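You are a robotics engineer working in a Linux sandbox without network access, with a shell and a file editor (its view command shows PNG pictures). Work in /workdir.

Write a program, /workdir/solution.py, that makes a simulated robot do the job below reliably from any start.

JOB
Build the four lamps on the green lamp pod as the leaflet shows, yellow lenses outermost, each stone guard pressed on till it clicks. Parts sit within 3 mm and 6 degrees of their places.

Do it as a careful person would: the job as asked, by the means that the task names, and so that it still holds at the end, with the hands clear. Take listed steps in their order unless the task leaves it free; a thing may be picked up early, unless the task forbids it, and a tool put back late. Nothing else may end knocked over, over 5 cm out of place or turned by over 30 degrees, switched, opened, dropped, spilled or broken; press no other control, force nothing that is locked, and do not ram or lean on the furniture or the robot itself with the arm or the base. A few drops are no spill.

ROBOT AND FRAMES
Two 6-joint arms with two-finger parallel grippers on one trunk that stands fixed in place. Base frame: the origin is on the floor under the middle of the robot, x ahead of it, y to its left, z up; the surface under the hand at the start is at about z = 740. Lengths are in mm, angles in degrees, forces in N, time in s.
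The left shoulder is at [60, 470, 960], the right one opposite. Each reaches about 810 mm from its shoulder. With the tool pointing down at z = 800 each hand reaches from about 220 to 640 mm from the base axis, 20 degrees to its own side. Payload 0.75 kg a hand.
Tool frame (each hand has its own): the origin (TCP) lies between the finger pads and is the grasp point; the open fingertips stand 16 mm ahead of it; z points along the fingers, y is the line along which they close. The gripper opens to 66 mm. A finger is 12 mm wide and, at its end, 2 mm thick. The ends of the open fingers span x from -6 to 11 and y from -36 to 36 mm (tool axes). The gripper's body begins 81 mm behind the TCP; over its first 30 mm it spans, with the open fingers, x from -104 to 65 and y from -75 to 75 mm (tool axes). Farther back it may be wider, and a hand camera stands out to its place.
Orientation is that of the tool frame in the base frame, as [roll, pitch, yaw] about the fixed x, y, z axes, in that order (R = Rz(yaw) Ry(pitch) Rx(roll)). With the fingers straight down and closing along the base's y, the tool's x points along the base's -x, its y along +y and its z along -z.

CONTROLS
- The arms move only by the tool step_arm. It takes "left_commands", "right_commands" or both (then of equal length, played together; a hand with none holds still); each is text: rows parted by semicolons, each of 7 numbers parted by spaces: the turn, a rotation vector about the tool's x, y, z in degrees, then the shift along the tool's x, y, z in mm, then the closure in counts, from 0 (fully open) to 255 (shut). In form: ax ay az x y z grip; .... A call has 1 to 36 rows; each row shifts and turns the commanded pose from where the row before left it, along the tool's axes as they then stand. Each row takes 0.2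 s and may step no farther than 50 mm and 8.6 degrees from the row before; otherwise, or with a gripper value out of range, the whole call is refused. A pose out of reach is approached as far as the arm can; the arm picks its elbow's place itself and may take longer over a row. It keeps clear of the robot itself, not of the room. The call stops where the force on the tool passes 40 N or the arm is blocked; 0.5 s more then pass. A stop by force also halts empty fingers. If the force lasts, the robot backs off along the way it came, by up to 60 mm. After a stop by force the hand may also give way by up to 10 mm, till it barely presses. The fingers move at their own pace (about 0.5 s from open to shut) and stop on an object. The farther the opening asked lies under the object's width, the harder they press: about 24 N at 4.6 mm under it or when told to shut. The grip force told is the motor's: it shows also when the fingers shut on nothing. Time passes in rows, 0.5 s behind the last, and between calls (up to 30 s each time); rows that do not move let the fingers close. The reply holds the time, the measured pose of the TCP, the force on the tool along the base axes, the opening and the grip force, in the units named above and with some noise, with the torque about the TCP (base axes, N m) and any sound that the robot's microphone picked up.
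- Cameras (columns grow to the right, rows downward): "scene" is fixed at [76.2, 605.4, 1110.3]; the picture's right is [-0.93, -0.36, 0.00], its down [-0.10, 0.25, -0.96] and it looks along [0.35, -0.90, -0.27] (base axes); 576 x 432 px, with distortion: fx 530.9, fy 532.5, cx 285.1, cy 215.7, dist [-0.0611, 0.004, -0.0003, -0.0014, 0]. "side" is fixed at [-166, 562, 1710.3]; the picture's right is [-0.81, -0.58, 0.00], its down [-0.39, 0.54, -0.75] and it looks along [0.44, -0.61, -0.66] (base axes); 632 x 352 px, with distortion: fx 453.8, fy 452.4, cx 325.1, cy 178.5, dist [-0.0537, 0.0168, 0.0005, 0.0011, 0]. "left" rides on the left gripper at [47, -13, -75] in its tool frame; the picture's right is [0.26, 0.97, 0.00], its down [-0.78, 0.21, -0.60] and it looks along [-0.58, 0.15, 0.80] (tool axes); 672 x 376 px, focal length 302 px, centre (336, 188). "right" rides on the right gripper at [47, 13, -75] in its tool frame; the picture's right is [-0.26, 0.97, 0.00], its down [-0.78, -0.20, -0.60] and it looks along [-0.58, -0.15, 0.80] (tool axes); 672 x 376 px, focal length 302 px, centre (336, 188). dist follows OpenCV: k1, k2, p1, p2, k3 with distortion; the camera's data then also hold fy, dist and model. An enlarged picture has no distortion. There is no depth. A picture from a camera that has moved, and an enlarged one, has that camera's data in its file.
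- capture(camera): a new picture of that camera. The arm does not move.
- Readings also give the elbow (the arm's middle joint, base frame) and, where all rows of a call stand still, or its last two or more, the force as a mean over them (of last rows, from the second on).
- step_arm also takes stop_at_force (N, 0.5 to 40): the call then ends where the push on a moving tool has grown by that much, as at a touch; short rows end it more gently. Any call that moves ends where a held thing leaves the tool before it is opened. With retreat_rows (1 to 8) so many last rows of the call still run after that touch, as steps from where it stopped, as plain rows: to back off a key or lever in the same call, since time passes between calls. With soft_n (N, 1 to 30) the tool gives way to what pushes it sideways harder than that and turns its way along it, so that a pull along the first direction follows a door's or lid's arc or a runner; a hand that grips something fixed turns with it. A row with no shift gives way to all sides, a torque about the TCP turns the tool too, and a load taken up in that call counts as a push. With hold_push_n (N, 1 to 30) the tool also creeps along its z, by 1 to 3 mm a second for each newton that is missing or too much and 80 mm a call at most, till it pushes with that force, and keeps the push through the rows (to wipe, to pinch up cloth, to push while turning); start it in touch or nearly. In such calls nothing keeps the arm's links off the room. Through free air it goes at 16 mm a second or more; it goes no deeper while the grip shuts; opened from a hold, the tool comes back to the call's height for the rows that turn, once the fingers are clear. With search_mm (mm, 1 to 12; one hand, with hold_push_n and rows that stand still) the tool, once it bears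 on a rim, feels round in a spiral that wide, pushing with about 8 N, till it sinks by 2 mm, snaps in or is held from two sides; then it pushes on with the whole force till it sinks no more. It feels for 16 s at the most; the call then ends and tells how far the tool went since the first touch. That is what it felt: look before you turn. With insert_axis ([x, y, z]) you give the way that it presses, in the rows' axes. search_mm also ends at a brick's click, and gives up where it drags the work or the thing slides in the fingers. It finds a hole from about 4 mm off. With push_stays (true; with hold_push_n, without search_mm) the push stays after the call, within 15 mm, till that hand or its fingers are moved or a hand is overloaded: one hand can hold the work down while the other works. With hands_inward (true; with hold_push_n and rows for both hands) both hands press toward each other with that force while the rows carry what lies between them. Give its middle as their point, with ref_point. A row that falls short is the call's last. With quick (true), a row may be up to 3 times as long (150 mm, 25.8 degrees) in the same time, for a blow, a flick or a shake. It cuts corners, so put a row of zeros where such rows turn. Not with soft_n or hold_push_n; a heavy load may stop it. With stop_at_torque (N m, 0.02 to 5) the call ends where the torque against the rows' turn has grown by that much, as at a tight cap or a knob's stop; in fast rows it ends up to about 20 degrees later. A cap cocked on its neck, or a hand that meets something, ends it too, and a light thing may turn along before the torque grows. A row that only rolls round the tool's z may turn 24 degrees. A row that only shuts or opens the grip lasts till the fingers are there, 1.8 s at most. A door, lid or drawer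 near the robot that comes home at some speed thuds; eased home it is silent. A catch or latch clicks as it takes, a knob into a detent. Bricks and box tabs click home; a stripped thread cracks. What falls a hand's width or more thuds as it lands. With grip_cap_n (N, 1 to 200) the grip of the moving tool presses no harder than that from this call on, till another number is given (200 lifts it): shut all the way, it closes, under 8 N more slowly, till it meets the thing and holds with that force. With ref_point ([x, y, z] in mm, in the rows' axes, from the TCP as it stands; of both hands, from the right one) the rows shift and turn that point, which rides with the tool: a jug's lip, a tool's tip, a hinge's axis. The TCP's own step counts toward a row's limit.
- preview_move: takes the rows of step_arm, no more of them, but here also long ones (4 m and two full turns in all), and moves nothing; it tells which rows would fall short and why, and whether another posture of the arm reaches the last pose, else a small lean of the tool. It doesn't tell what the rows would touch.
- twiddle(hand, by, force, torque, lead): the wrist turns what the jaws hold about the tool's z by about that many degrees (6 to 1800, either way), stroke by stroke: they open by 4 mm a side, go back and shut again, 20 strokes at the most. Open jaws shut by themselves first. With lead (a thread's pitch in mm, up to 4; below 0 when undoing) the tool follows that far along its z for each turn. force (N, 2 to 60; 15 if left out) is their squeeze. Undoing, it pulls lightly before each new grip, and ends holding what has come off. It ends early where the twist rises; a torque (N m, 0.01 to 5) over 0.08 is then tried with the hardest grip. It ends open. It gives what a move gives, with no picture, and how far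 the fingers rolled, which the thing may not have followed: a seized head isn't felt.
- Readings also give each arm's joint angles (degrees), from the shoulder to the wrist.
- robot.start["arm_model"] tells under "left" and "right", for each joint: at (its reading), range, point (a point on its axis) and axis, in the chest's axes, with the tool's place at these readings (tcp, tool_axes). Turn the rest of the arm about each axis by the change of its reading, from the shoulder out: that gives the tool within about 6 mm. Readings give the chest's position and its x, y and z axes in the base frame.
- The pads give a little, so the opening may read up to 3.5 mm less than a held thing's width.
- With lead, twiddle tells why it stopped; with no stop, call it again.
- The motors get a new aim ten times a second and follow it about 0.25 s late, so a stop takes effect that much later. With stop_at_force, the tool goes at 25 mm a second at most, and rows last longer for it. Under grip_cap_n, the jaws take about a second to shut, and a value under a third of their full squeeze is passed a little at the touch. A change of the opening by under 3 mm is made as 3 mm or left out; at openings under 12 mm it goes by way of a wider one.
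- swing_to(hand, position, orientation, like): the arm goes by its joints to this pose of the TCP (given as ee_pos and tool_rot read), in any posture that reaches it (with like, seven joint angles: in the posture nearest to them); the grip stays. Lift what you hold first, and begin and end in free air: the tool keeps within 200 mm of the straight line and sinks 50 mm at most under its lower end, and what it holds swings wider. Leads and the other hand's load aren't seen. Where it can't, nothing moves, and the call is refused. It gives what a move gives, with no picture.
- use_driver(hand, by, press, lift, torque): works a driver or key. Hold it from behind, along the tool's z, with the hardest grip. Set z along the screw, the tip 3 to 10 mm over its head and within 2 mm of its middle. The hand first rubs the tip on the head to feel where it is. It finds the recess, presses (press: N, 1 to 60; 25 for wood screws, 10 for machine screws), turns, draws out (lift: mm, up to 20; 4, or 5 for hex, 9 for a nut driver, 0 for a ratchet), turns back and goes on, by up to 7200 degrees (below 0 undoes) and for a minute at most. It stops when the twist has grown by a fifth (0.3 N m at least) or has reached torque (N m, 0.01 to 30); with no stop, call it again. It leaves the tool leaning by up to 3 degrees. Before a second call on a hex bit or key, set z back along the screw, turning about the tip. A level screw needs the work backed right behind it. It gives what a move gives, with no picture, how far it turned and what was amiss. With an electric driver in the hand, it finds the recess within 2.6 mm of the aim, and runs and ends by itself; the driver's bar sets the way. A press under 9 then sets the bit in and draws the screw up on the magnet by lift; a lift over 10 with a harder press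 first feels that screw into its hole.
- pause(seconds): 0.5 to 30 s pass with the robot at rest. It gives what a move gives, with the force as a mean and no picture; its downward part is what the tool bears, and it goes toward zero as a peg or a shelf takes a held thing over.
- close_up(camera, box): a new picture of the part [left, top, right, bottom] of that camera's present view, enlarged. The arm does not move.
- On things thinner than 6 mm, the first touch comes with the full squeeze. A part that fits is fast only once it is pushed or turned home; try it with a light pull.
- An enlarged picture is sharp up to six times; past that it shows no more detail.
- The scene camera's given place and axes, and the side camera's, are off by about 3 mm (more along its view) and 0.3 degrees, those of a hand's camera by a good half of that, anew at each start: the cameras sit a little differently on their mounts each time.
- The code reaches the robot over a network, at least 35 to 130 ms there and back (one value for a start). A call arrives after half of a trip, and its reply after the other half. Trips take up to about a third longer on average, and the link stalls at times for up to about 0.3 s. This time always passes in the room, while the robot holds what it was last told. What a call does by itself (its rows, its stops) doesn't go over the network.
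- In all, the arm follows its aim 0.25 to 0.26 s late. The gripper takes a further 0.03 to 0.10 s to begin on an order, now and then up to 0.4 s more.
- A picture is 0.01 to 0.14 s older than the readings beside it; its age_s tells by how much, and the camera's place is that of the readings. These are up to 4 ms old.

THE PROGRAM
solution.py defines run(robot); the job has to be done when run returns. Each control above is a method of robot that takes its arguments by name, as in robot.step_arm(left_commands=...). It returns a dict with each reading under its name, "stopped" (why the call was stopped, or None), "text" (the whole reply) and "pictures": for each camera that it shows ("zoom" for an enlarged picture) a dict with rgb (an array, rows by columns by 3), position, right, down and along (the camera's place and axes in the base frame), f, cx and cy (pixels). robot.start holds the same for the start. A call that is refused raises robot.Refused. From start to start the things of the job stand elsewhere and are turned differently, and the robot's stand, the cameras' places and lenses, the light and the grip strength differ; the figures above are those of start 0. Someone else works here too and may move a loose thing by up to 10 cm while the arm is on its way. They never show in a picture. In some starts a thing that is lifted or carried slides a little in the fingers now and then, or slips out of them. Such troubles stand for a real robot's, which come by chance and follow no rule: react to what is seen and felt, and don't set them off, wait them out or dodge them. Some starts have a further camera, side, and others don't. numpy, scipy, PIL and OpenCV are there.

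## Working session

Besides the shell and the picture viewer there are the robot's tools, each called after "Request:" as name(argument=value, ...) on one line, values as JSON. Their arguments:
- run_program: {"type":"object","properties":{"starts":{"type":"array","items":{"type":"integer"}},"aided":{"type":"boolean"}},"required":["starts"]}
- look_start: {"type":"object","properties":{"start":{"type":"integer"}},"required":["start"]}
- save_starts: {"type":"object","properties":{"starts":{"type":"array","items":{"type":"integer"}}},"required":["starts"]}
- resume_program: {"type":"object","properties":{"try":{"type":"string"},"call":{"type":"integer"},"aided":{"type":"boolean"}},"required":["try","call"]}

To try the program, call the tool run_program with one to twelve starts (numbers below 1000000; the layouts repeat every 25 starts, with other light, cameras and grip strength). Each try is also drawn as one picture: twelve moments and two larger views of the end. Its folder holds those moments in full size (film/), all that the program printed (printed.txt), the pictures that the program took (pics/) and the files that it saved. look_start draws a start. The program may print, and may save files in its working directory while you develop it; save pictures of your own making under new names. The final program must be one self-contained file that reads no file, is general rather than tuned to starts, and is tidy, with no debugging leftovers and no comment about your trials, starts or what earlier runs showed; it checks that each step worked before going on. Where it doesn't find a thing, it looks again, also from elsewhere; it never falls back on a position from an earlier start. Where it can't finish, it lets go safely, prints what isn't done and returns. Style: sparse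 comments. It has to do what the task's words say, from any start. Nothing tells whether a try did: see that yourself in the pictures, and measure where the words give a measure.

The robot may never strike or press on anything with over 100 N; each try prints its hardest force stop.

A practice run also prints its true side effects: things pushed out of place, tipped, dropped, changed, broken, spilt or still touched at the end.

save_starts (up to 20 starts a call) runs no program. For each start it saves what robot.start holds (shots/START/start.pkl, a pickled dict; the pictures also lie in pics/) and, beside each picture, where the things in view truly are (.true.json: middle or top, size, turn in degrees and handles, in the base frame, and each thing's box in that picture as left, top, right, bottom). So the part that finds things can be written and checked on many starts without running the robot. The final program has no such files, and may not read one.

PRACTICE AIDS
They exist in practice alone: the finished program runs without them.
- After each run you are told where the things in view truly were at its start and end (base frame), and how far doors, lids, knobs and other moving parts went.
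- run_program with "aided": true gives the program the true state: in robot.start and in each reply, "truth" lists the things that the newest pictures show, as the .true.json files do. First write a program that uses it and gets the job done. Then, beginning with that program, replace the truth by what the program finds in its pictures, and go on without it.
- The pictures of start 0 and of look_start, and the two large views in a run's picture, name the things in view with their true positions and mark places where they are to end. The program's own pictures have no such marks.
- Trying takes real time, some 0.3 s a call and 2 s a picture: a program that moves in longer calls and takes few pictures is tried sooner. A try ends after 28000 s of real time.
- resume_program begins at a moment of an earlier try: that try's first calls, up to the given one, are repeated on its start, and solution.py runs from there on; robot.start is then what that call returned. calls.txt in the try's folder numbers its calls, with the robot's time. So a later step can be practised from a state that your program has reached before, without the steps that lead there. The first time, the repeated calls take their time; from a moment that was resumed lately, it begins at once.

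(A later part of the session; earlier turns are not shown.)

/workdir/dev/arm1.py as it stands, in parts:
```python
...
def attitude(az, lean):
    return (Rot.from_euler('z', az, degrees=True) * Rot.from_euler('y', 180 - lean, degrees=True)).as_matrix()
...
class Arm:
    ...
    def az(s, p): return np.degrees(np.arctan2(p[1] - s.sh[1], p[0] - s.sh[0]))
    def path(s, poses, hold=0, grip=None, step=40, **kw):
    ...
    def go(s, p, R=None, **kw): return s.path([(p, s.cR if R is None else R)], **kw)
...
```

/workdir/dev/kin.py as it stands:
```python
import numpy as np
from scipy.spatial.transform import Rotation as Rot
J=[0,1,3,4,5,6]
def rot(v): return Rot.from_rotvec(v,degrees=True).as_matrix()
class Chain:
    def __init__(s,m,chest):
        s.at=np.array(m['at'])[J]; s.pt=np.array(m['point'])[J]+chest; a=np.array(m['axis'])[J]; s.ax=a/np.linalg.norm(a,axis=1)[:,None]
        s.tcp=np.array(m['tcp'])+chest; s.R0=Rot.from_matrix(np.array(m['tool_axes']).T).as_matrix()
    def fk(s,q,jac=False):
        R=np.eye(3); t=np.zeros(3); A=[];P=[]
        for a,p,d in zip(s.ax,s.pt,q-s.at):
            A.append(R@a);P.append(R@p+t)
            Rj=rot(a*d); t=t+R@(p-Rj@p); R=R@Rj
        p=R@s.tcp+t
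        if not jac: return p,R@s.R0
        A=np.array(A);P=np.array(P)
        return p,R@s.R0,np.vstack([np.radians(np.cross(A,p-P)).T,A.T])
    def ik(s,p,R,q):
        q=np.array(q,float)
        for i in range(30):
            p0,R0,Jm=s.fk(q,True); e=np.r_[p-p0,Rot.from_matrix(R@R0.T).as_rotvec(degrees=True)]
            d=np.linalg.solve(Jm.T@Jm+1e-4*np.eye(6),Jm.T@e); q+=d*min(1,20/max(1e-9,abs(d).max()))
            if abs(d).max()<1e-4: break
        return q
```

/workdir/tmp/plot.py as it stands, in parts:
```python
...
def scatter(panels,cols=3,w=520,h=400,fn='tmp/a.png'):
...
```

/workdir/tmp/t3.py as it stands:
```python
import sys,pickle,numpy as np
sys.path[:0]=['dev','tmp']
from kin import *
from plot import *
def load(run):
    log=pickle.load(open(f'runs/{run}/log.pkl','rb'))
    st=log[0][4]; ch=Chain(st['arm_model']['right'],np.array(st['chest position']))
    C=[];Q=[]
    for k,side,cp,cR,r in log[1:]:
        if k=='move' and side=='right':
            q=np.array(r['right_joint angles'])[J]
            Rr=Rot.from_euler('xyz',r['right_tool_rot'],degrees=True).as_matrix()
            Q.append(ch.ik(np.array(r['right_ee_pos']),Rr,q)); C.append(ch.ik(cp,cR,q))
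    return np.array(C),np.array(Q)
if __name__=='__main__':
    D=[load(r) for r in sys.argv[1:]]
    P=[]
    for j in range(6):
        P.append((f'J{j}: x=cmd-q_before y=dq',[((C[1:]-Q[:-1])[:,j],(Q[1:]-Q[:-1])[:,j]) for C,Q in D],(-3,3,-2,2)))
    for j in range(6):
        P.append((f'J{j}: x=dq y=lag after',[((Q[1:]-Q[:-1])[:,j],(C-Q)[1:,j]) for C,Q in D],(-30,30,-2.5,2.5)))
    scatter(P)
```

View /workdir/tmp/a.png

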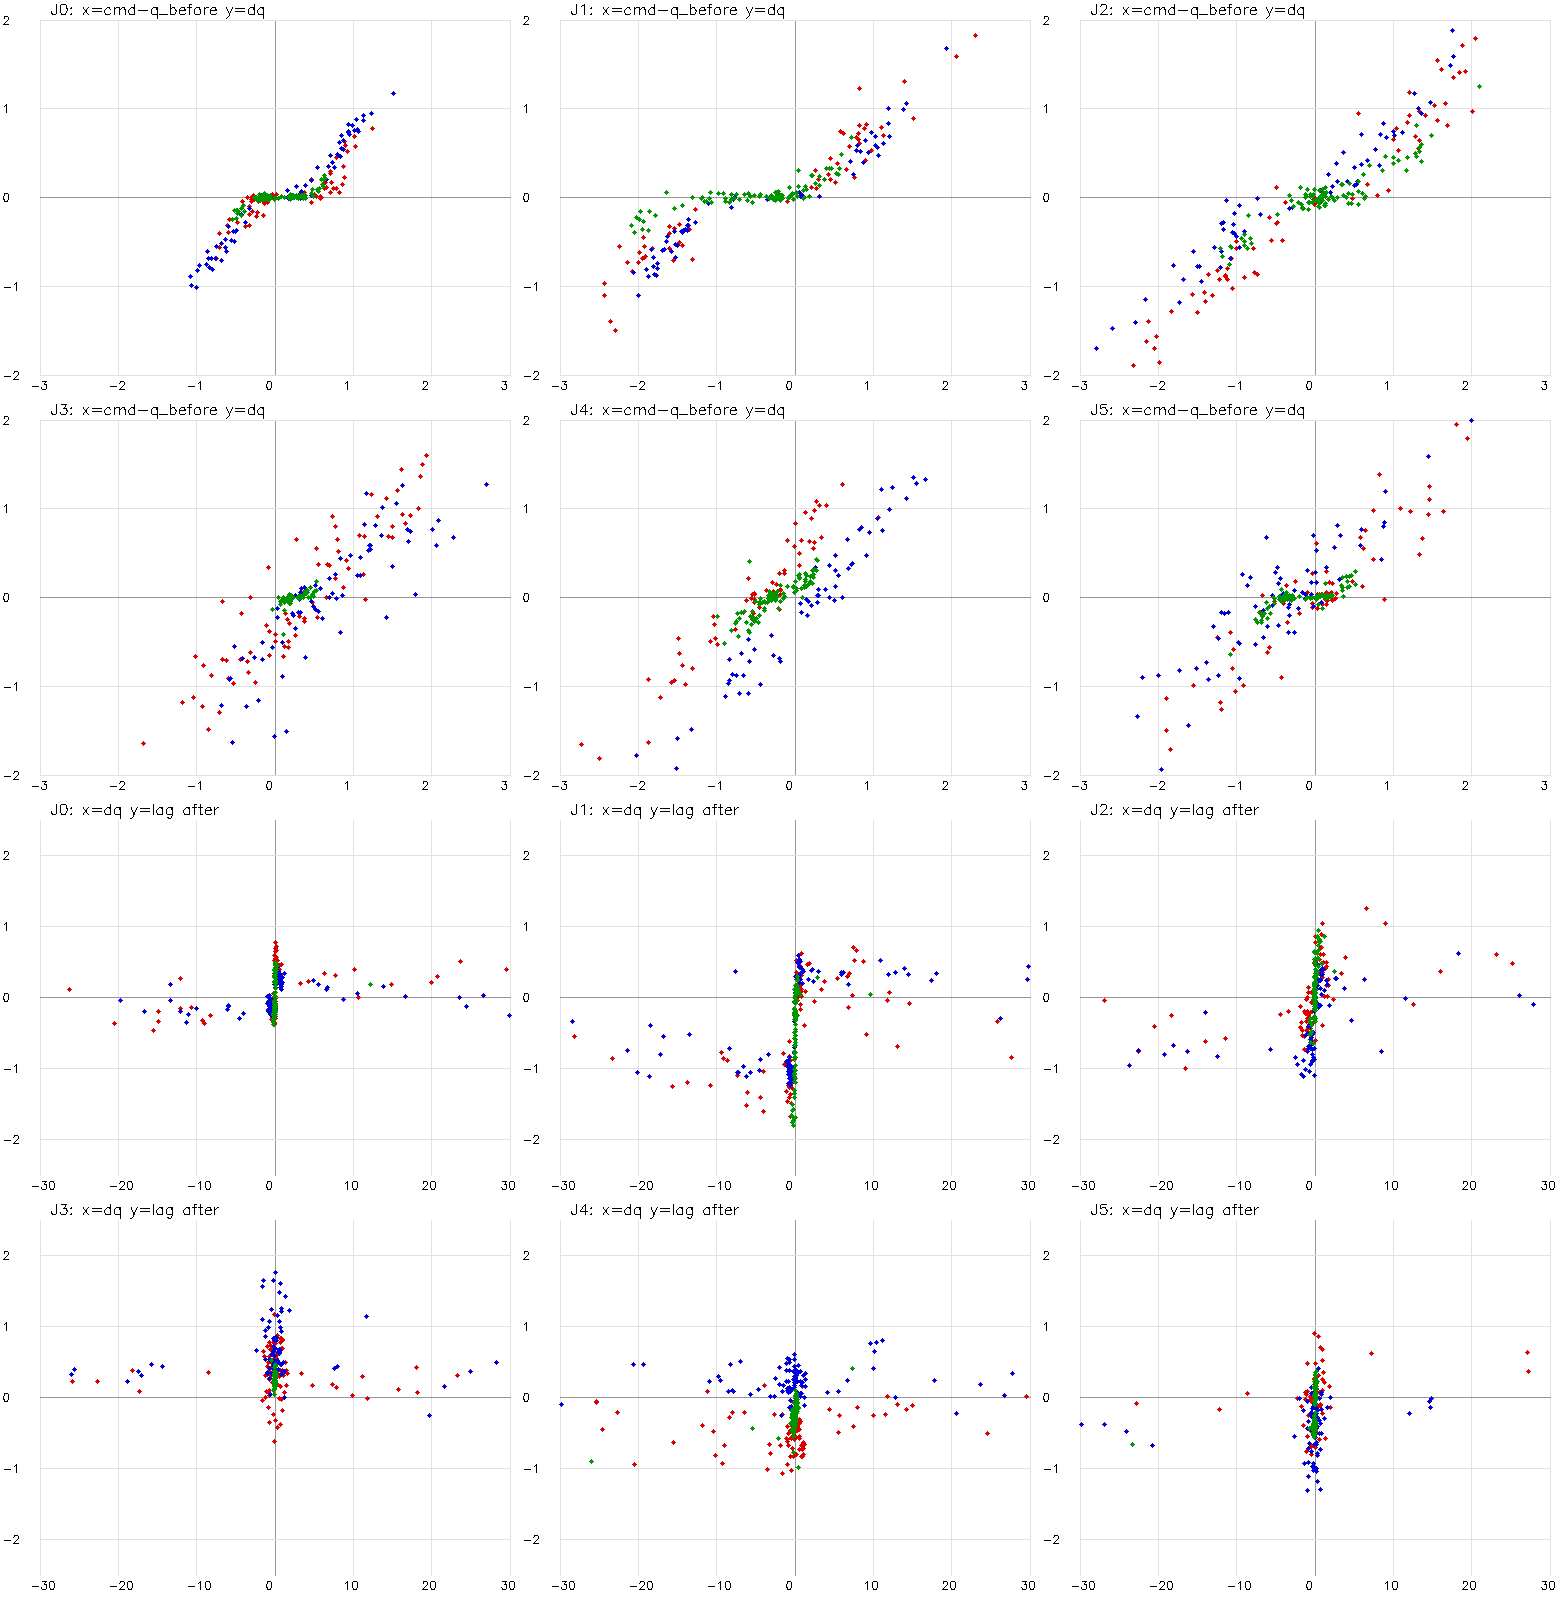

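View /workdir/tmp/b.png

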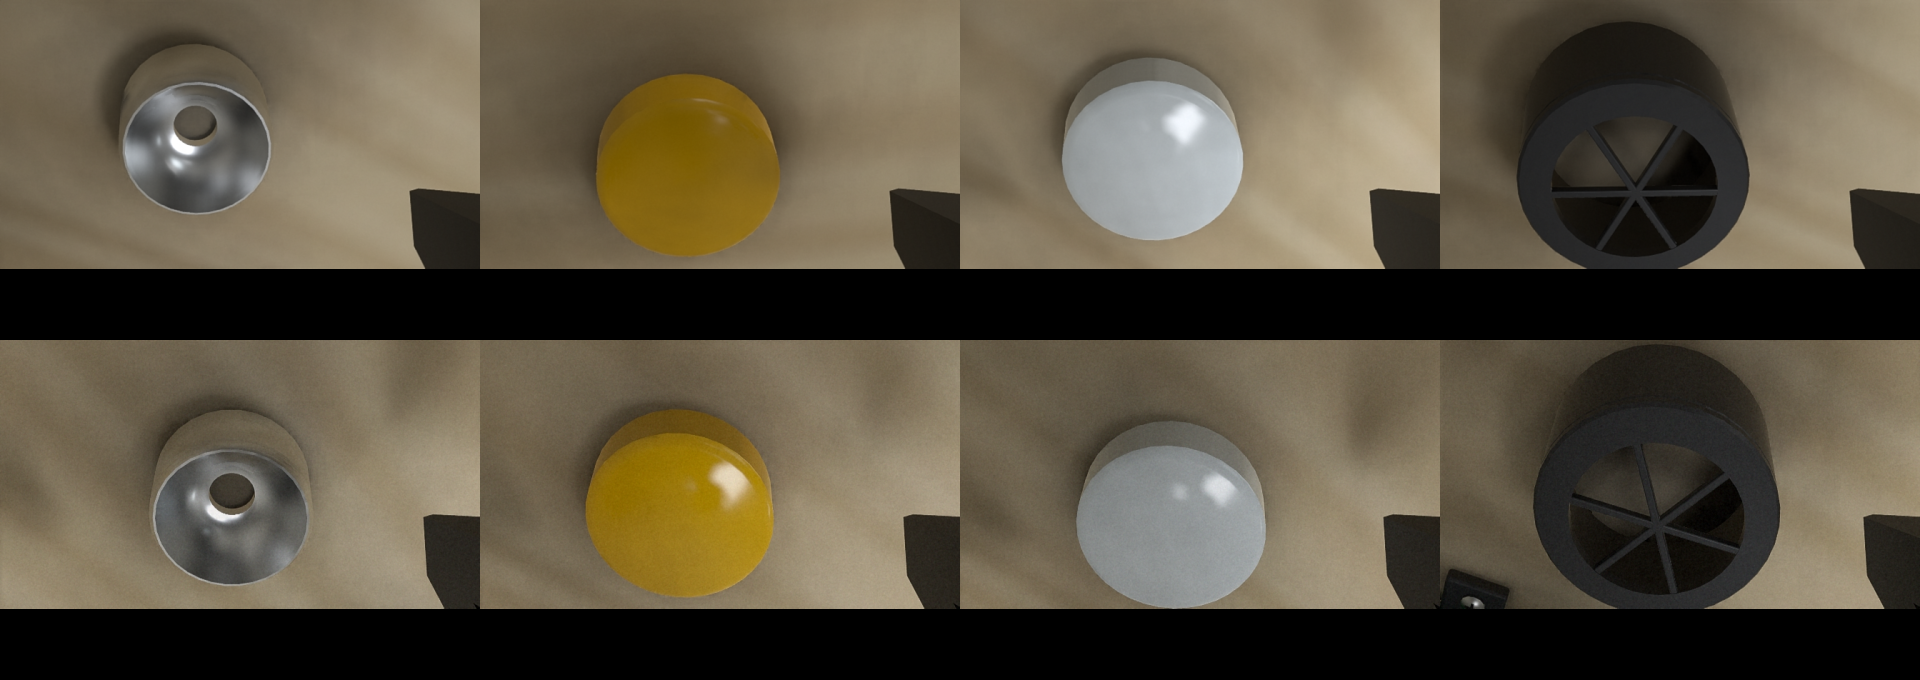

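```bash
cd /workdir; cat > tmp/t4.py <<'E'
import sys
sys.path[:0]=['dev','tmp']
from t3 import *
P=[]
for run in sys.argv[1:]:
    C,Q=load(run); C=C[-33:];Q=Q[-33:]; m=Q.mean(0); t=np.arange(len(C))
    for j in range(6): P.append((f'{run} J{j} red cmd, blue q',[(t,C[:,j]-m[j],1),(t,Q[:,j]-m[j],1)],(0,33,-2.5,2.5)))
scatter(P,h=330)
E
python3 tmp/t4.py 006_start4 006_start8
```

```text
(no output)
```

View /workdir/tmp/a.png

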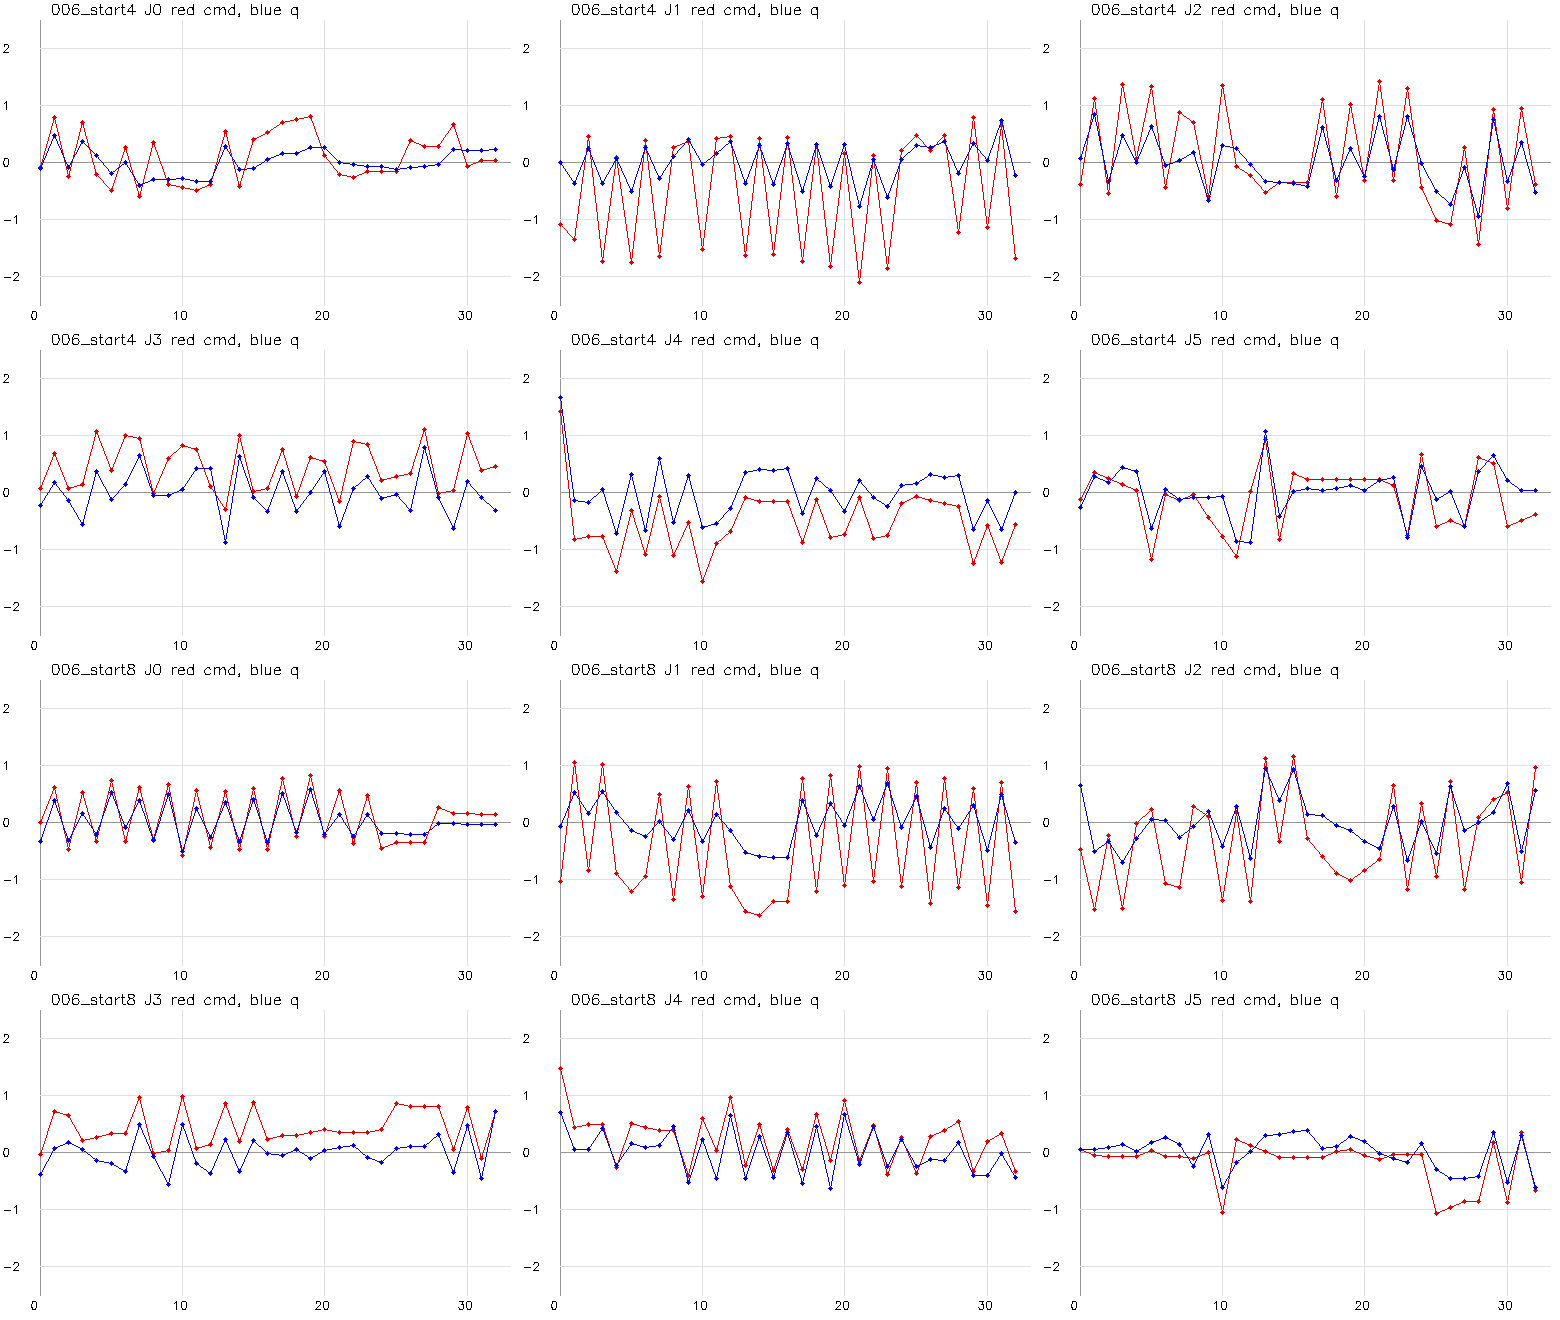

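```bash
cd /workdir; cat dev/kin.py dev/arm1.py > solution.py; cat >> solution.py <<'E'
def run(robot):
    log = [('start', None, None, None, robot.start)]
    R, L = Arm(robot, 'right', log), Arm(robot, 'left', log)
    rng = np.random.default_rng(1)
    try:
        L.go([350, 330, 1000])
        g = np.array([480, -134, 850.]); Rm = attitude(R.az(g), 15)
        R.go(g + [0, 0, 40], Rm, hold=2); R.go(g, Rm, hold=5)
        for j in (3, 4):
            for d in [.1] * 8 + [-.1] * 16 + [.1] * 8:
                qc = R.qc.copy(); qc[j] += d; R.go(*R.ch.fk(qc), hold=0)
        for j in (1,):
            for d in [.1] * 16:
                qc = R.qc.copy(); qc[j] += d; qc[4] -= d; R.go(*R.ch.fk(qc), hold=0)
        amp = np.array([.6, 1.3, 1., .3, .3, .5]); off = np.zeros(6)
        for i in range(12):
            t = g + rng.uniform(-3, 3, 3); qd = R.ch.ik(t, Rm, R.q)
            R.path([R.ch.fk(qd + off + amp * (-1) ** k * (1 - k / 12)) for k in range(13)], hold=1)
            print('dither', R.p - t, R.q - qd)
            off += (qd - R.q) * (1 if i == 0 else .4)
    finally:
        pickle.dump(log, open('log.pkl', 'wb'))
E
cat > tmp/t4.py <<'E'
import sys
sys.path[:0]=['dev','tmp']
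from t3 import *
P=[]
for run in sys.argv[1:]:
    C,Q=load(run); C=C[1:82];Q=Q[1:82]; m=Q[0]; t=np.arange(len(C))
    for j in range(6): P.append((f'{run} J{j} red cmd, blue q',[(t,C[:,j]-m[j],1),(t,Q[:,j]-m[j],1)],(0,82,-2,2)))
scatter(P,h=330)
E
```

```text
(no output)
```

Request:
run_program(starts=[4,8], aided=true)

```text
start 4: the program ran to its end; ended at 110 s after 95 calls; force stops 0; side effects: none; picture: runs/007_start4/film.png
truly, at the start (base frame, mm): reflector middle [382.0, 39.0, 746.0], turned 91.0 degrees; yellow lamp lens middle [503.0, -363.0, 746.0], turned 85.0 degrees; reflector middle [336.0, -185.0, 746.0], turned 91.0 degrees; white lamp lens middle [254.0, -165.0, 746.0], turned -104.0 degrees; reflector middle [313.0, 82.0, 746.0], turned -53.0 degrees; white lamp lens middle [351.0, -41.0, 746.0], turned -151.0 degrees; reflector middle [357.0, -390.0, 746.0], turned -179.0 degrees; yellow lamp lens middle [436.0, -6.0, 746.0], turned 171.0 degrees; stone guard middle [406.0, -134.0, 750.0], turned -66.0 degrees; stone guard middle [374.0, -303.0, 750.0], turned -12.0 degrees; stone guard middle [436.0, -224.0, 750.0], turned 84.0 degrees; stone guard middle [300.0, -413.0, 750.0], turned -94.0 degrees; red terminal middle [417.0, 145.0, 767.0], turned -90.0 degrees; black terminal middle [463.0, 145.0, 767.0], turned -90.0 degrees; lamp pod middle [515.0, -160.0, 755.0], turned -90.0 degrees; terminal board middle [462.0, 145.0, 746.0], turned -90.0 degrees
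truly, at the end (base frame, mm): reflector middle [382.0, 39.0, 746.0], turned 91.0 degrees; yellow lamp lens middle [503.0, -363.0, 746.0], turned 85.0 degrees; reflector middle [336.0, -185.0, 746.0], turned 91.0 degrees; white lamp lens middle [254.0, -165.0, 746.0], turned -104.0 degrees; reflector middle [313.0, 82.0, 746.0], turned -53.0 degrees; white lamp lens middle [351.0, -41.0, 746.0], turned -151.0 degrees; reflector middle [357.0, -390.0, 746.0], turned -179.0 degrees; yellow lamp lens middle [436.0, -6.0, 746.0], turned 171.0 degrees; stone guard middle [406.0, -134.0, 750.0], turned -66.0 degrees; stone guard middle [374.0, -303.0, 750.0], turned -12.0 degrees; stone guard middle [436.0, -224.0, 750.0], turned 84.0 degrees; stone guard middle [300.0, -413.0, 750.0], turned -94.0 degrees; lamp pod middle [515.0, -160.0, 755.0], turned -90.0 degrees; leaflet middle [730.0, -163.0, 873.0], turned -106.0 degrees; green cell middle [405.0, 315.0, 759.0], turned -90.0 degrees; green cell middle [405.0, 361.0, 759.0], turned -90.0 degrees
dither [-0.57 -3.5  -9.36] [-0.19  1.   -0.04 -0.21  0.24 -0.02]
dither [-0.59  1.43  2.06] [ 0.19 -0.05 -0.37 -0.11  0.51 -0.01]
dither [1.03 1.84 3.  ] [ 0.11 -0.17 -0.23 -0.08 -0.1   0.29]
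dither [-0.47  0.18 -1.33] [ 0.02  0.07  0.15  0.08 -0.23  0.1 ]
dither [-0.18 -0.43  1.68] [ 0.03 -0.22  0.04 -0.19  0.18  0.28]
dither [ 0.08 -0.6   0.38] [-0.1  -0.09  0.08  0.16  0.01 -0.17]
dither [ 0.88 -0.07  0.9 ] [-0.01  0.04 -0.25 -0.21  0.22 -0.03]
dither [ 0.02 -0.01  0.02] [-0.11 -0.   -0.    0.39  0.   -0.23]
dither [-1.47  0.15 -0.55] [ 0.12 -0.09  0.26 -0.05 -0.07  0.19]
dither [1.54 0.34 1.18] [-0.03  0.04 -0.29 -0.16  0.05 -0.18]
dither [ 0.4  -0.1   1.76] [-0.03 -0.06 -0.29 -0.    0.45 -0.  ]
dither [ 0.34 -0.08 -0.  ] [-0.03  0.09 -0.18 -0.    0.19  0.01]

start 8: the program ran to its end; ended at 110 s after 95 calls; force stops 0; side effects: none; picture: runs/007_start8/film.png
truly, at the start (base frame, mm): reflector middle [311.0, -192.0, 746.0], turned -172.0 degrees; yellow lamp lens middle [359.0, 83.0, 746.0], turned -29.0 degrees; reflector middle [350.0, -26.0, 746.0], turned 48.0 degrees; white lamp lens middle [424.0, -87.0, 746.0], turned -152.0 degrees; reflector middle [339.0, -90.0, 746.0], turned 74.0 degrees; white lamp lens middle [487.0, -73.0, 746.0], turned -8.0 degrees; reflector middle [451.0, 5.0, 746.0], turned -130.0 degrees; yellow lamp lens middle [392.0, -178.0, 746.0], turned -52.0 degrees; stone guard middle [317.0, -314.0, 750.0], turned 144.0 degrees; stone guard middle [486.0, -188.0, 750.0], turned 96.0 degrees; stone guard middle [401.0, -463.0, 750.0], turned 158.0 degrees; stone guard middle [467.0, -305.0, 750.0], turned -174.0 degrees; red terminal middle [467.0, 145.0, 767.0], turned -90.0 degrees; black terminal middle [513.0, 145.0, 767.0], turned -90.0 degrees; terminal board middle [512.0, 145.0, 746.0], turned -90.0 degrees; lamp pod middle [565.0, -160.0, 755.0], turned -90.0 degrees
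truly, at the end (base frame, mm): reflector middle [311.0, -192.0, 746.0], turned -172.0 degrees; yellow lamp lens middle [359.0, 83.0, 746.0], turned -29.0 degrees; reflector middle [350.0, -26.0, 746.0], turned 48.0 degrees; white lamp lens middle [424.0, -87.0, 746.0], turned -152.0 degrees; reflector middle [339.0, -90.0, 746.0], turned 74.0 degrees; white lamp lens middle [487.0, -73.0, 746.0], turned -8.0 degrees; reflector middle [451.0, 5.0, 746.0], turned -130.0 degrees; yellow lamp lens middle [392.0, -178.0, 746.0], turned -52.0 degrees; stone guard middle [317.0, -314.0, 750.0], turned 144.0 degrees; stone guard middle [486.0, -188.0, 750.0], turned 96.0 degrees; stone guard middle [401.0, -463.0, 750.0], turned 158.0 degrees; stone guard middle [467.0, -305.0, 750.0], turned -174.0 degrees; lamp pod middle [565.0, -160.0, 755.0], turned -90.0 degrees; cell strap middle [375.0, 340.0, 749.0], turned -90.0 degrees; leaflet middle [746.0, -172.0, 873.0], turned -83.0 degrees; green cell middle [455.0, 315.0, 759.0], turned -90.0 degrees
dither [-1.07 -2.2  -6.56] [ 0.07  0.61  0.15 -0.64  0.05  0.36]
dither [ 1.21 -0.67  0.26] [-0.18  0.07 -0.19  0.17  0.12 -0.23]
dither [ 1.03 -0.86  0.  ] [-0.09 -0.    0.02 -0.19 -0.12 -0.09]
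dither [0.83 1.08 1.17] [ 0.03 -0.02 -0.15 -0.   -0.13  0.  ]
dither [1.32 0.07 2.08] [-0.12 -0.15 -0.12  0.15 -0.03 -0.16]
dither [-0.42 -0.   -0.32] [ 0.06  0.02  0.01 -0.11  0.07 -0.  ]
dither [-0.62  0.03 -0.5 ] [ 0.04 -0.04  0.18  0.03 -0.14  0.27]
dither [-0.18 -1.61 -0.48] [-0.08 -0.01  0.06 -0.16  0.25 -0.2 ]
dither [-1.27  0.15  0.65] [-0.01 -0.06 -0.09  0.37  0.45 -0.19]
dither [-0.26 -0.26 -0.72] [-0.04  0.05  0.05  0.12  0.01 -0.05]
dither [1.   1.4  0.66] [ 0.02  0.03 -0.12  0.1  -0.31  0.02]
dither [ 0.24 -0.48  0.7 ] [-0.03 -0.13  0.11 -0.07 -0.08 -0.11]
```

```bash
cd /workdir; python3 tmp/t4.py $(ls runs | tail -2)
```

```text
(no output)
```

View /workdir/tmp/a.png

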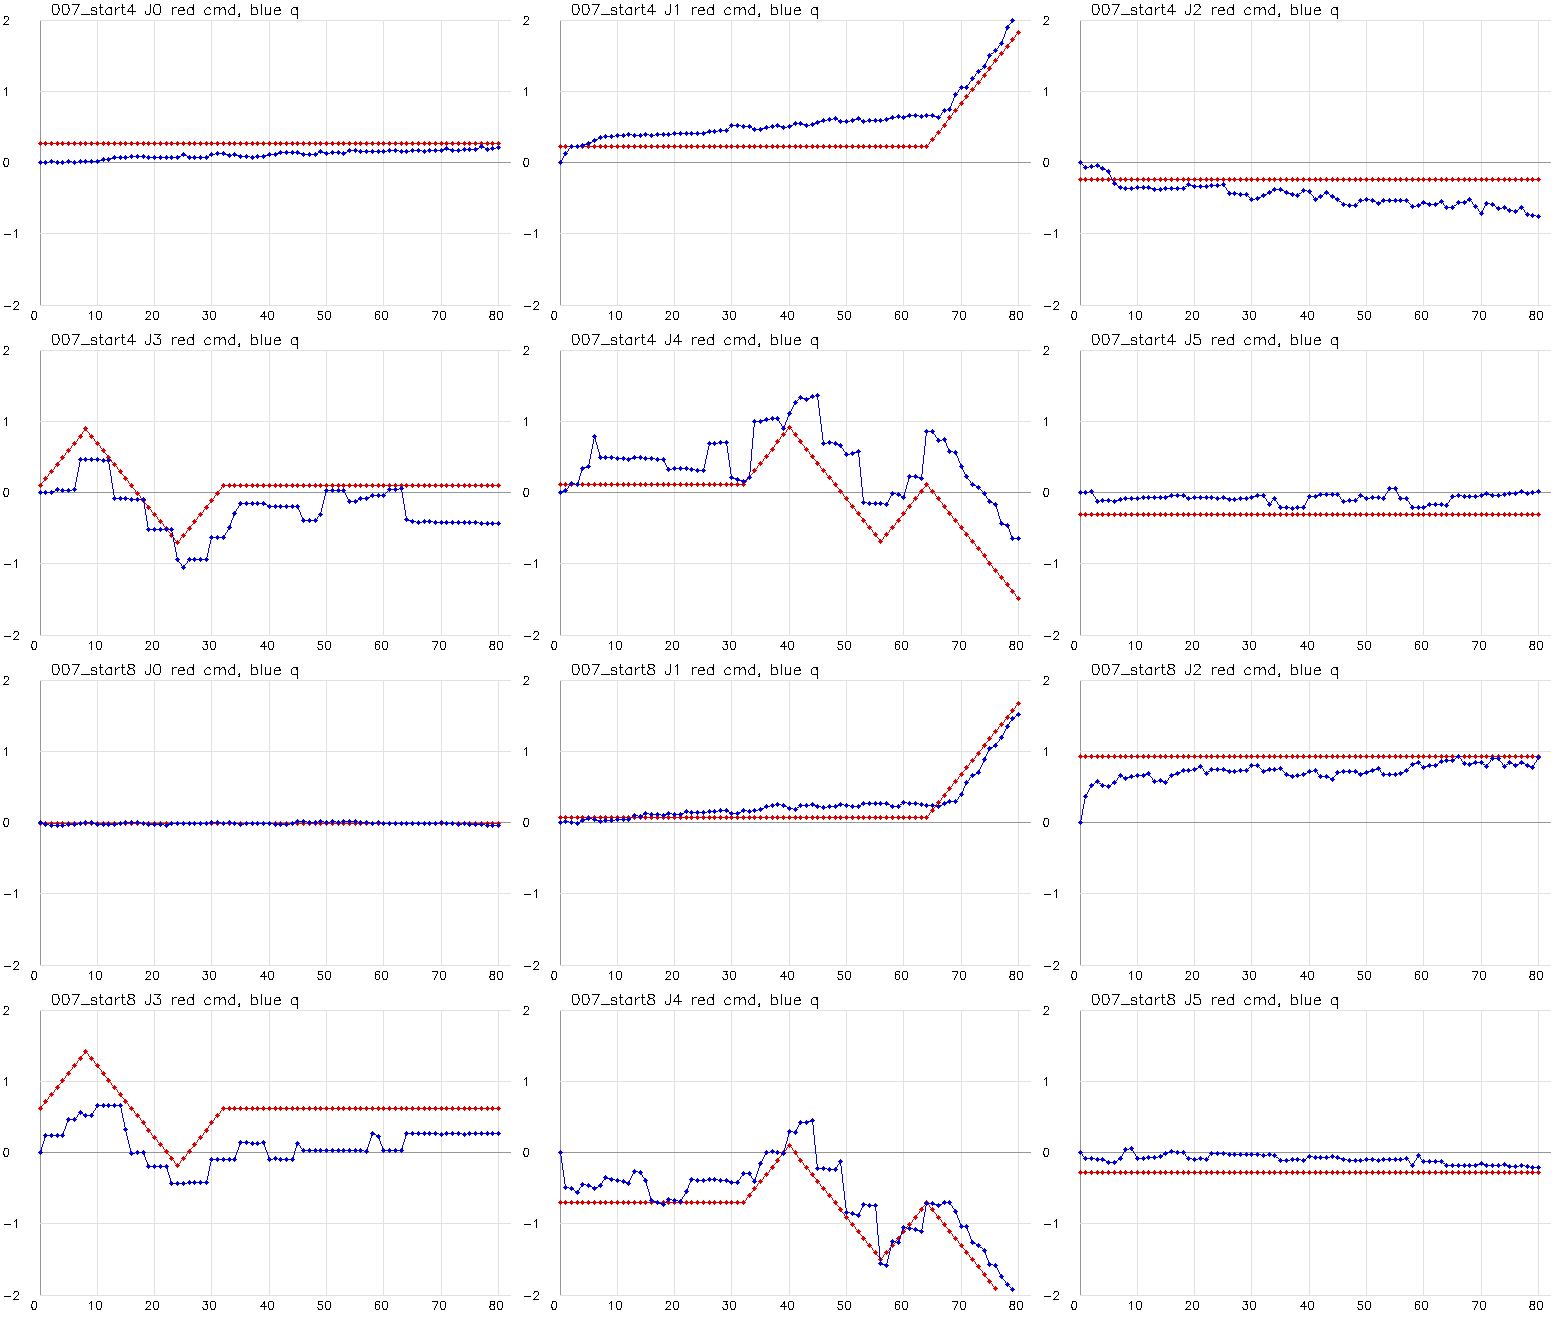

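```bash
cd /workdir; cat > tmp/t5.py <<'E'
import sys
sys.path[:0]=['dev','tmp']
from t3 import *
P=[]
for run in sys.argv[1:]:
    log=pickle.load(open(f'runs/{run}/log.pkl','rb'))
    print(log[0][4]['right_tool_rot'])
    M=[l for l in log if l[0]=='move' and l[1]=='right'][1:82]
    c=np.array([Rot.from_matrix(l[3]).as_euler('xyz',degrees=True) for l in M]); m=np.array([l[4]['right_tool_rot'] for l in M]); c[:,0]%=360; m[:,0]%=360
    t=np.arange(len(M))
    for j in range(3): P.append((f'{run} rpy{j}',[(t,c[:,j],1),(t,m[:,j],1)],None))
    for j in range(3): P.append((f'{run} pos{j}',[(t[:65],[l[2][j] for l in M[:65]],1),(t[:65],[l[4]['right_ee_pos'][j] for l in M[:65]],1)],None))
scatter(P,h=330)
E
python3 tmp/t5.py $(ls runs | tail -2)
```

```text
[-179.7, -0.8, -179.8]
[-179.8, -1.2, -179.8]
```

View /workdir/tmp/a.png

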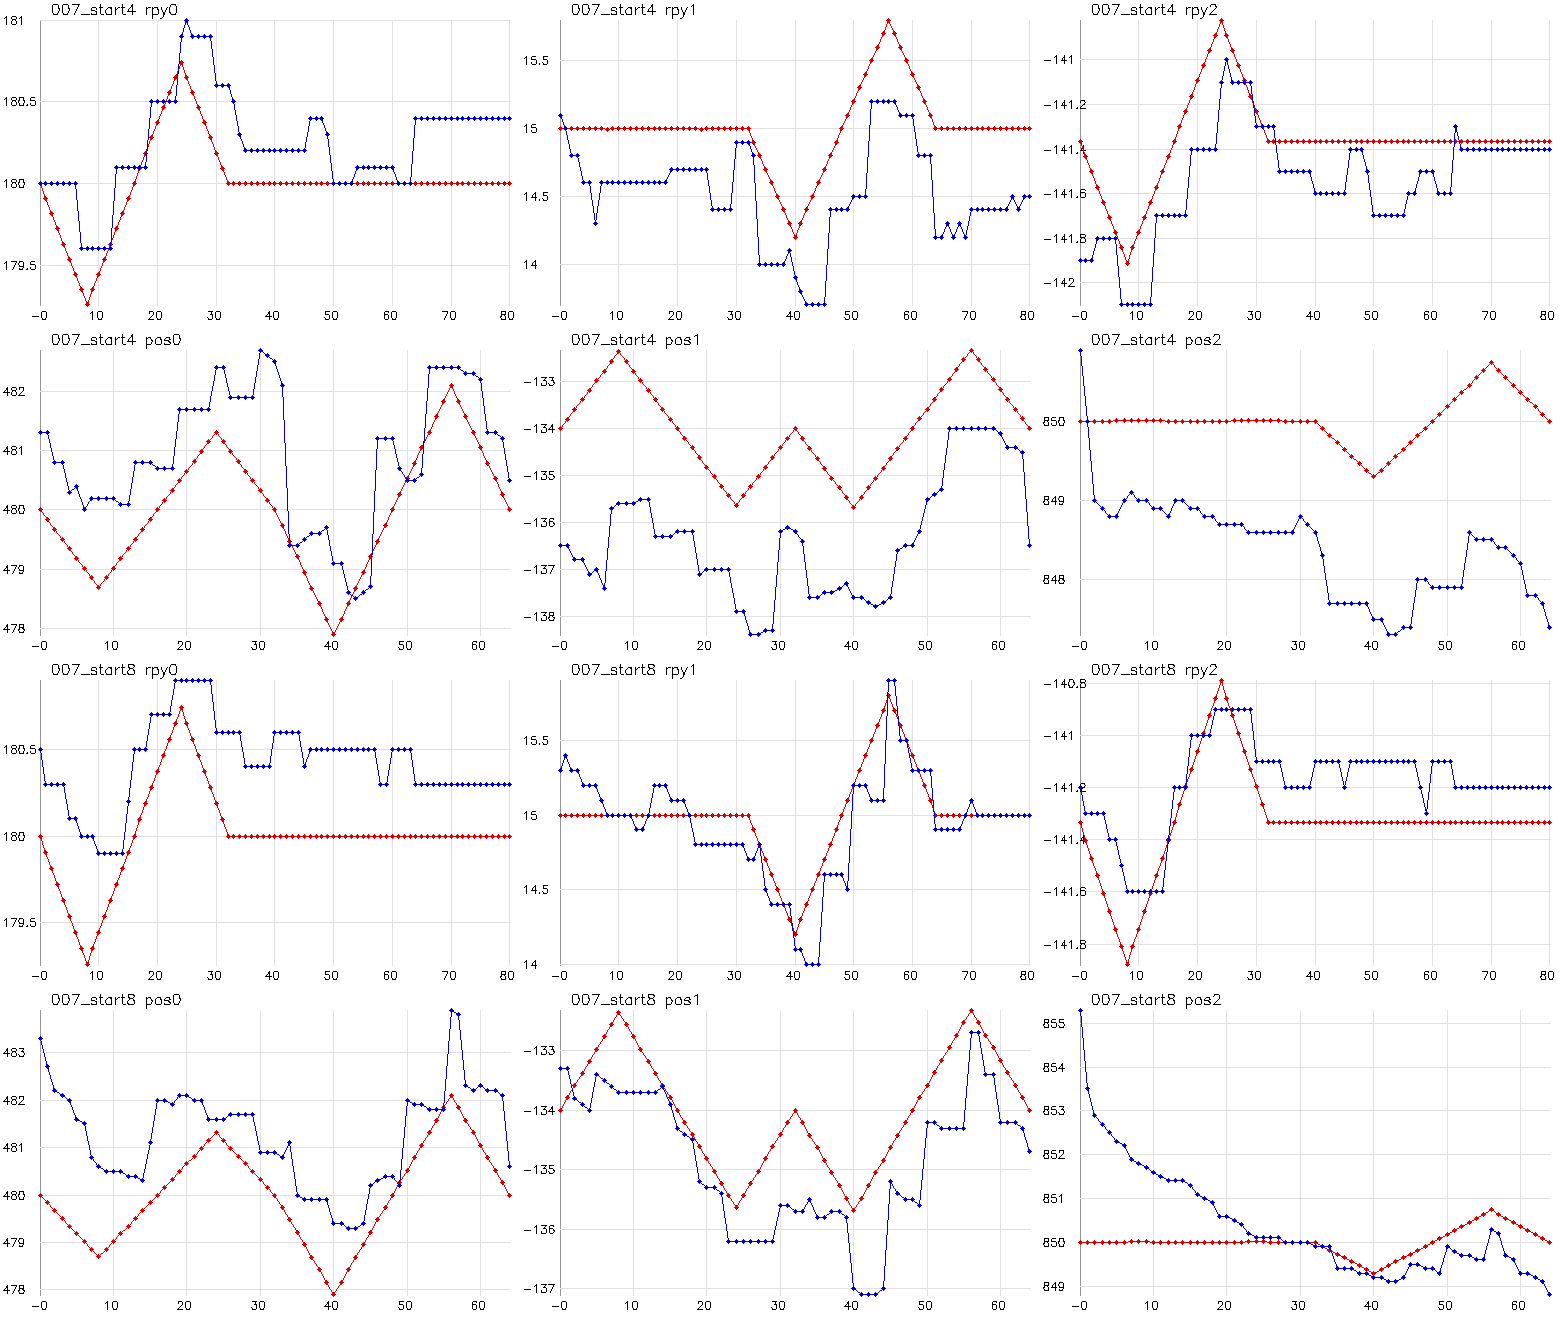

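```bash
cd /workdir; cat > tmp/t6.py <<'E'
import sys,itertools
sys.path[:0]=['dev','tmp']
from t3 import *
np.set_printoptions(precision=3,suppress=True,linewidth=200)
def orth(M):
    U,S,V=np.linalg.svd(M); return U@V
def two(R,a,b,d):
    u=np.round(R[:,a]/d)*d; v=np.round(R[:,b]/d)*d; u/=np.linalg.norm(u); v-=u*(u@v); v/=np.linalg.norm(v); M=np.zeros((3,3)); M[:,a]=u; M[:,b]=v; c=3-a-b; M[:,c]=np.cross(M[:,(c+1)%3],M[:,(c+2)%3]); return M
H={'none':lambda R:R,'mat':lambda R:orth(np.round(R,2)),'quat':lambda R:Rot.from_quat(np.round(Rot.from_matrix(R).as_quat(),2)).as_matrix(),'rv':lambda R:Rot.from_rotvec(np.round(Rot.from_matrix(R).as_rotvec(),2)).as_matrix()}
for a,b in itertools.permutations(range(3),2): H[f'two{a}{b}']=lambda R,a=a,b=b:two(R,a,b,.01)
for run in sys.argv[1:]:
    log=pickle.load(open(f'runs/{run}/log.pkl','rb'))
    R0=Rot.from_euler('xyz',log[0][4]['right_tool_rot'],degrees=True).as_matrix()
    M=[l for l in log if l[0]=='move' and l[1]=='right'][1:66]
    m=np.array([Rot.from_euler('xyz',l[4]['right_tool_rot'],degrees=True).as_matrix() for l in M])
    dm=Rot.from_matrix(m[1:]@m[:-1].transpose(0,2,1)).as_rotvec(degrees=True)
    for nm,A in (('read',np.eye(3)),('nominal',np.diag([-1,1,-1.])@R0.T)):
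        o=[]
        for k,h in H.items():
            c=np.array([h(A@l[3]) for l in M]); dc=Rot.from_matrix(c[1:]@c[:-1].transpose(0,2,1)).as_rotvec(degrees=True)
            o.append('%s %.2f'%(k,np.corrcoef(dc.ravel(),dm.ravel())[0,1]))
        print(run,nm,*o)
    print([(i+1,*np.round(d,1).tolist()) for i,d in enumerate(dm) if np.linalg.norm(d)>.15])
E
python3 tmp/t6.py $(ls runs | tail -2)
```

```text
007_start4 read none 0.33 mat 0.18 quat 0.05 rv 0.01 two01 0.29 two02 0.24 two10 0.27 two12 0.03 two20 0.06 two21 0.02
007_start4 nominal none 0.33 mat 0.09 quat -0.04 rv 0.05 two01 0.04 two02 0.01 two10 0.10 two12 0.13 two20 0.04 two21 0.10
[(2, -0.1, 0.2, -0.0), (4, -0.1, 0.2, 0.0), (6, -0.2, 0.2, -0.0), (7, 0.5, 0.0, -0.2), (13, -0.4, -0.3, 0.3), (19, -0.2, -0.3, 0.2), (24, -0.3, -0.2, 0.2), (26, -0.1, 0.3, -0.1), (30, 0.5, -0.2, -0.1), (34, -0.3, 0.7, -0.2), (40, -0.1, 0.2, -0.1), (46, 0.3, -0.7, 0.2), (50, 0.3, 0.1, -0.1), (53, 0.4, -0.5, 0.0), (61, -0.1, 0.3, -0.1), (64, -0.7, 0.2, 0.2)]
007_start8 read none 0.38 mat 0.08 quat 0.00 rv 0.15 two01 0.10 two02 0.11 two10 0.07 two12 0.01 two20 0.06 two21 0.03
007_start8 nominal none 0.38 mat 0.16 quat 0.15 rv 0.16 two01 0.05 two02 0.06 two10 0.08 two12 0.19 two20 0.17 two21 0.20
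[(1, 0.2, 0.0, -0.0), (5, 0.2, 0.1, -0.0), (7, 0.0, 0.1, -0.1), (15, -0.2, -0.3, 0.1), (16, -0.1, -0.3, 0.1), (19, -0.2, -0.0, 0.1), (23, -0.3, 0.0, 0.0), (30, 0.2, 0.2, -0.1), (35, -0.0, 0.4, -0.0), (40, -0.3, 0.1, 0.1), (45, 0.5, -0.3, -0.1), (50, 0.4, -0.5, -0.0), (56, 0.5, -0.6, -0.0), (58, -0.1, 0.4, -0.0), (60, -0.3, 0.0, 0.1), (64, -0.1, 0.4, -0.0)]
```

```bash
cd /workdir; cat > tmp/t6.py <<'E'
import sys,itertools
sys.path[:0]=['dev','tmp']
from t3 import *
np.set_printoptions(precision=3,suppress=True,linewidth=200)
def two(R,a,b,d):
    u=np.round(R[:,:,a]/d)*d; v=np.round(R[:,:,b]/d)*d; u/=np.linalg.norm(u,axis=1)[:,None]; v-=u*(u*v).sum(1)[:,None]; v/=np.linalg.norm(v,axis=1)[:,None]; M=np.zeros_like(R); M[:,:,a]=u; M[:,:,b]=v; c=3-a-b; M[:,:,c]=np.cross(M[:,:,(c+1)%3],M[:,:,(c+2)%3]); return M
H={}
for d in (.01,.005):
  H[f'mat{d}']=lambda R,d=d:Rot.from_matrix(np.round(R/d)*d).as_matrix()
  H[f'quat{d}']=lambda R,d=d:Rot.from_quat(np.round(Rot.from_matrix(R).as_quat()/d)*d).as_matrix()
H['rv']=lambda R:Rot.from_rotvec(np.round(Rot.from_matrix(R).as_rotvec(),2)).as_matrix()
H['rvdeg']=lambda R:Rot.from_rotvec(np.round(Rot.from_matrix(R).as_rotvec(degrees=True)),degrees=True).as_matrix()
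for e in ('xyz','XYZ'):
  for d in (.5,.573,1): H[f'{e}{d}']=lambda R,e=e,d=d:Rot.from_euler(e,np.round(Rot.from_matrix(R).as_euler(e,degrees=True)/d)*d,degrees=True).as_matrix()
for a,b in ((0,1),(2,0),(2,1)): H[f'two{a}{b}']=lambda R,a=a,b=b:two(R,a,b,.01)
rng=np.random.default_rng(0)
for run in sys.argv[1:]:
    log=pickle.load(open(f'runs/{run}/log.pkl','rb'))
    M=[l for l in log if l[0]=='move' and l[1]=='right'][1:66]
    m=np.array([Rot.from_euler('xyz',l[4]['right_tool_rot'],degrees=True).as_matrix() for l in M])
    dm=Rot.from_matrix(m[1:]@m[:-1].transpose(0,2,1)).as_rotvec(degrees=True); C=np.array([l[3] for l in M])
    o=[]
    for k,h in H.items():
        best=(0,)
        for i in range(1500):
            v=rng.uniform(-.6,.6,3); c=h(rot(v)@C); dc=Rot.from_matrix(c[1:]@c[:-1].transpose(0,2,1)).as_rotvec(degrees=True)
            s=np.corrcoef(dc.ravel(),dm.ravel())[0,1]
            if s>best[0]: best=(s,v)
        o.append('%s %.2f'%(k,best[0]))
    print(run,*o)
E
python3 tmp/t6.py $(ls runs | tail -2)
```

```text
007_start4 mat0.01 0.42 quat0.01 0.31 mat0.005 0.39 quat0.005 0.34 rv 0.37 rvdeg 0.38 xyz0.5 0.31 xyz0.573 0.36 xyz1 0.37 XYZ0.5 0.43 XYZ0.573 0.36 XYZ1 0.34 two01 0.43 two20 0.37 two21 0.36
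007_start8 mat0.01 0.42 quat0.01 0.32 mat0.005 0.41 quat0.005 0.36 rv 0.33 rvdeg 0.38 xyz0.5 0.37 xyz0.573 0.48 xyz1 0.38 XYZ0.5 0.38 XYZ0.573 0.32 XYZ1 0.31 two01 0.44 two20 0.31 two21 0.31
```

```bash
cd /workdir; cat dev/kin.py dev/arm1.py > solution.py; cat >> solution.py <<'E'
def run(robot):
    log = [('start', None, None, None, robot.start)]
    R, L = Arm(robot, 'right', log), Arm(robot, 'left', log)
    rng = np.random.default_rng(1)
    def fmt(E): return ' '.join('(%.1f %.1f %.1f)' % tuple(e) for e in E)
    try:
        L.go([350, 330, 1000])
        for g in ([515, -90, 812.], [470, -240, 812.]):
            g = np.array(g); az = R.az(g); Rm = attitude(az, 15); B = rot([0, 0, az])
            R.go(g + [0, 0, 40], Rm, hold=2)
            for name, back in (('out', [8, -8, 8]), ('in', [-8, -8, 8])):
                E = []; E2 = []
                for i in range(6):
                    t = g + rng.uniform(-2, 2, 3); b = B @ back
                    R.path([(R.cp + [0, 0, 18], Rm), (t + b * 1.5 + [0, 0, 8], Rm)] + [(t + b * k, Rm) for k in (1.5, 1, .6, .35, .2, .1, .05, 0)], hold=2)
                    E.append((R.p - t) @ B); R.go(R.cp); E2.append((R.p - t) @ B)
                print(name, fmt(E)); print('  then', fmt(E2))
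                p0 = R.p; E = []
                for i in range(8):
                    R.go(R.cp - [0, 0, 1.5]); E.append((R.p - p0) @ B)
                print('  down', fmt(E))
            for i in range(3):
                R.go(g + [0, 0, 45], Rm); R.go(g + [0, 0, 22], Rm, hold=1); t = g + rng.uniform(-2, 2, 3); E = [(R.p - t) @ B]
                for k in range(12):
                    e = (t - R.p) @ B
                    R.go(R.cp + B @ [e[0], e[1], -2.5]); E.append((R.p - t) @ B)
                print('integ', fmt(E))
    finally:
        pickle.dump(log, open('log.pkl', 'wb'))
E
```

```text
(no output)
```

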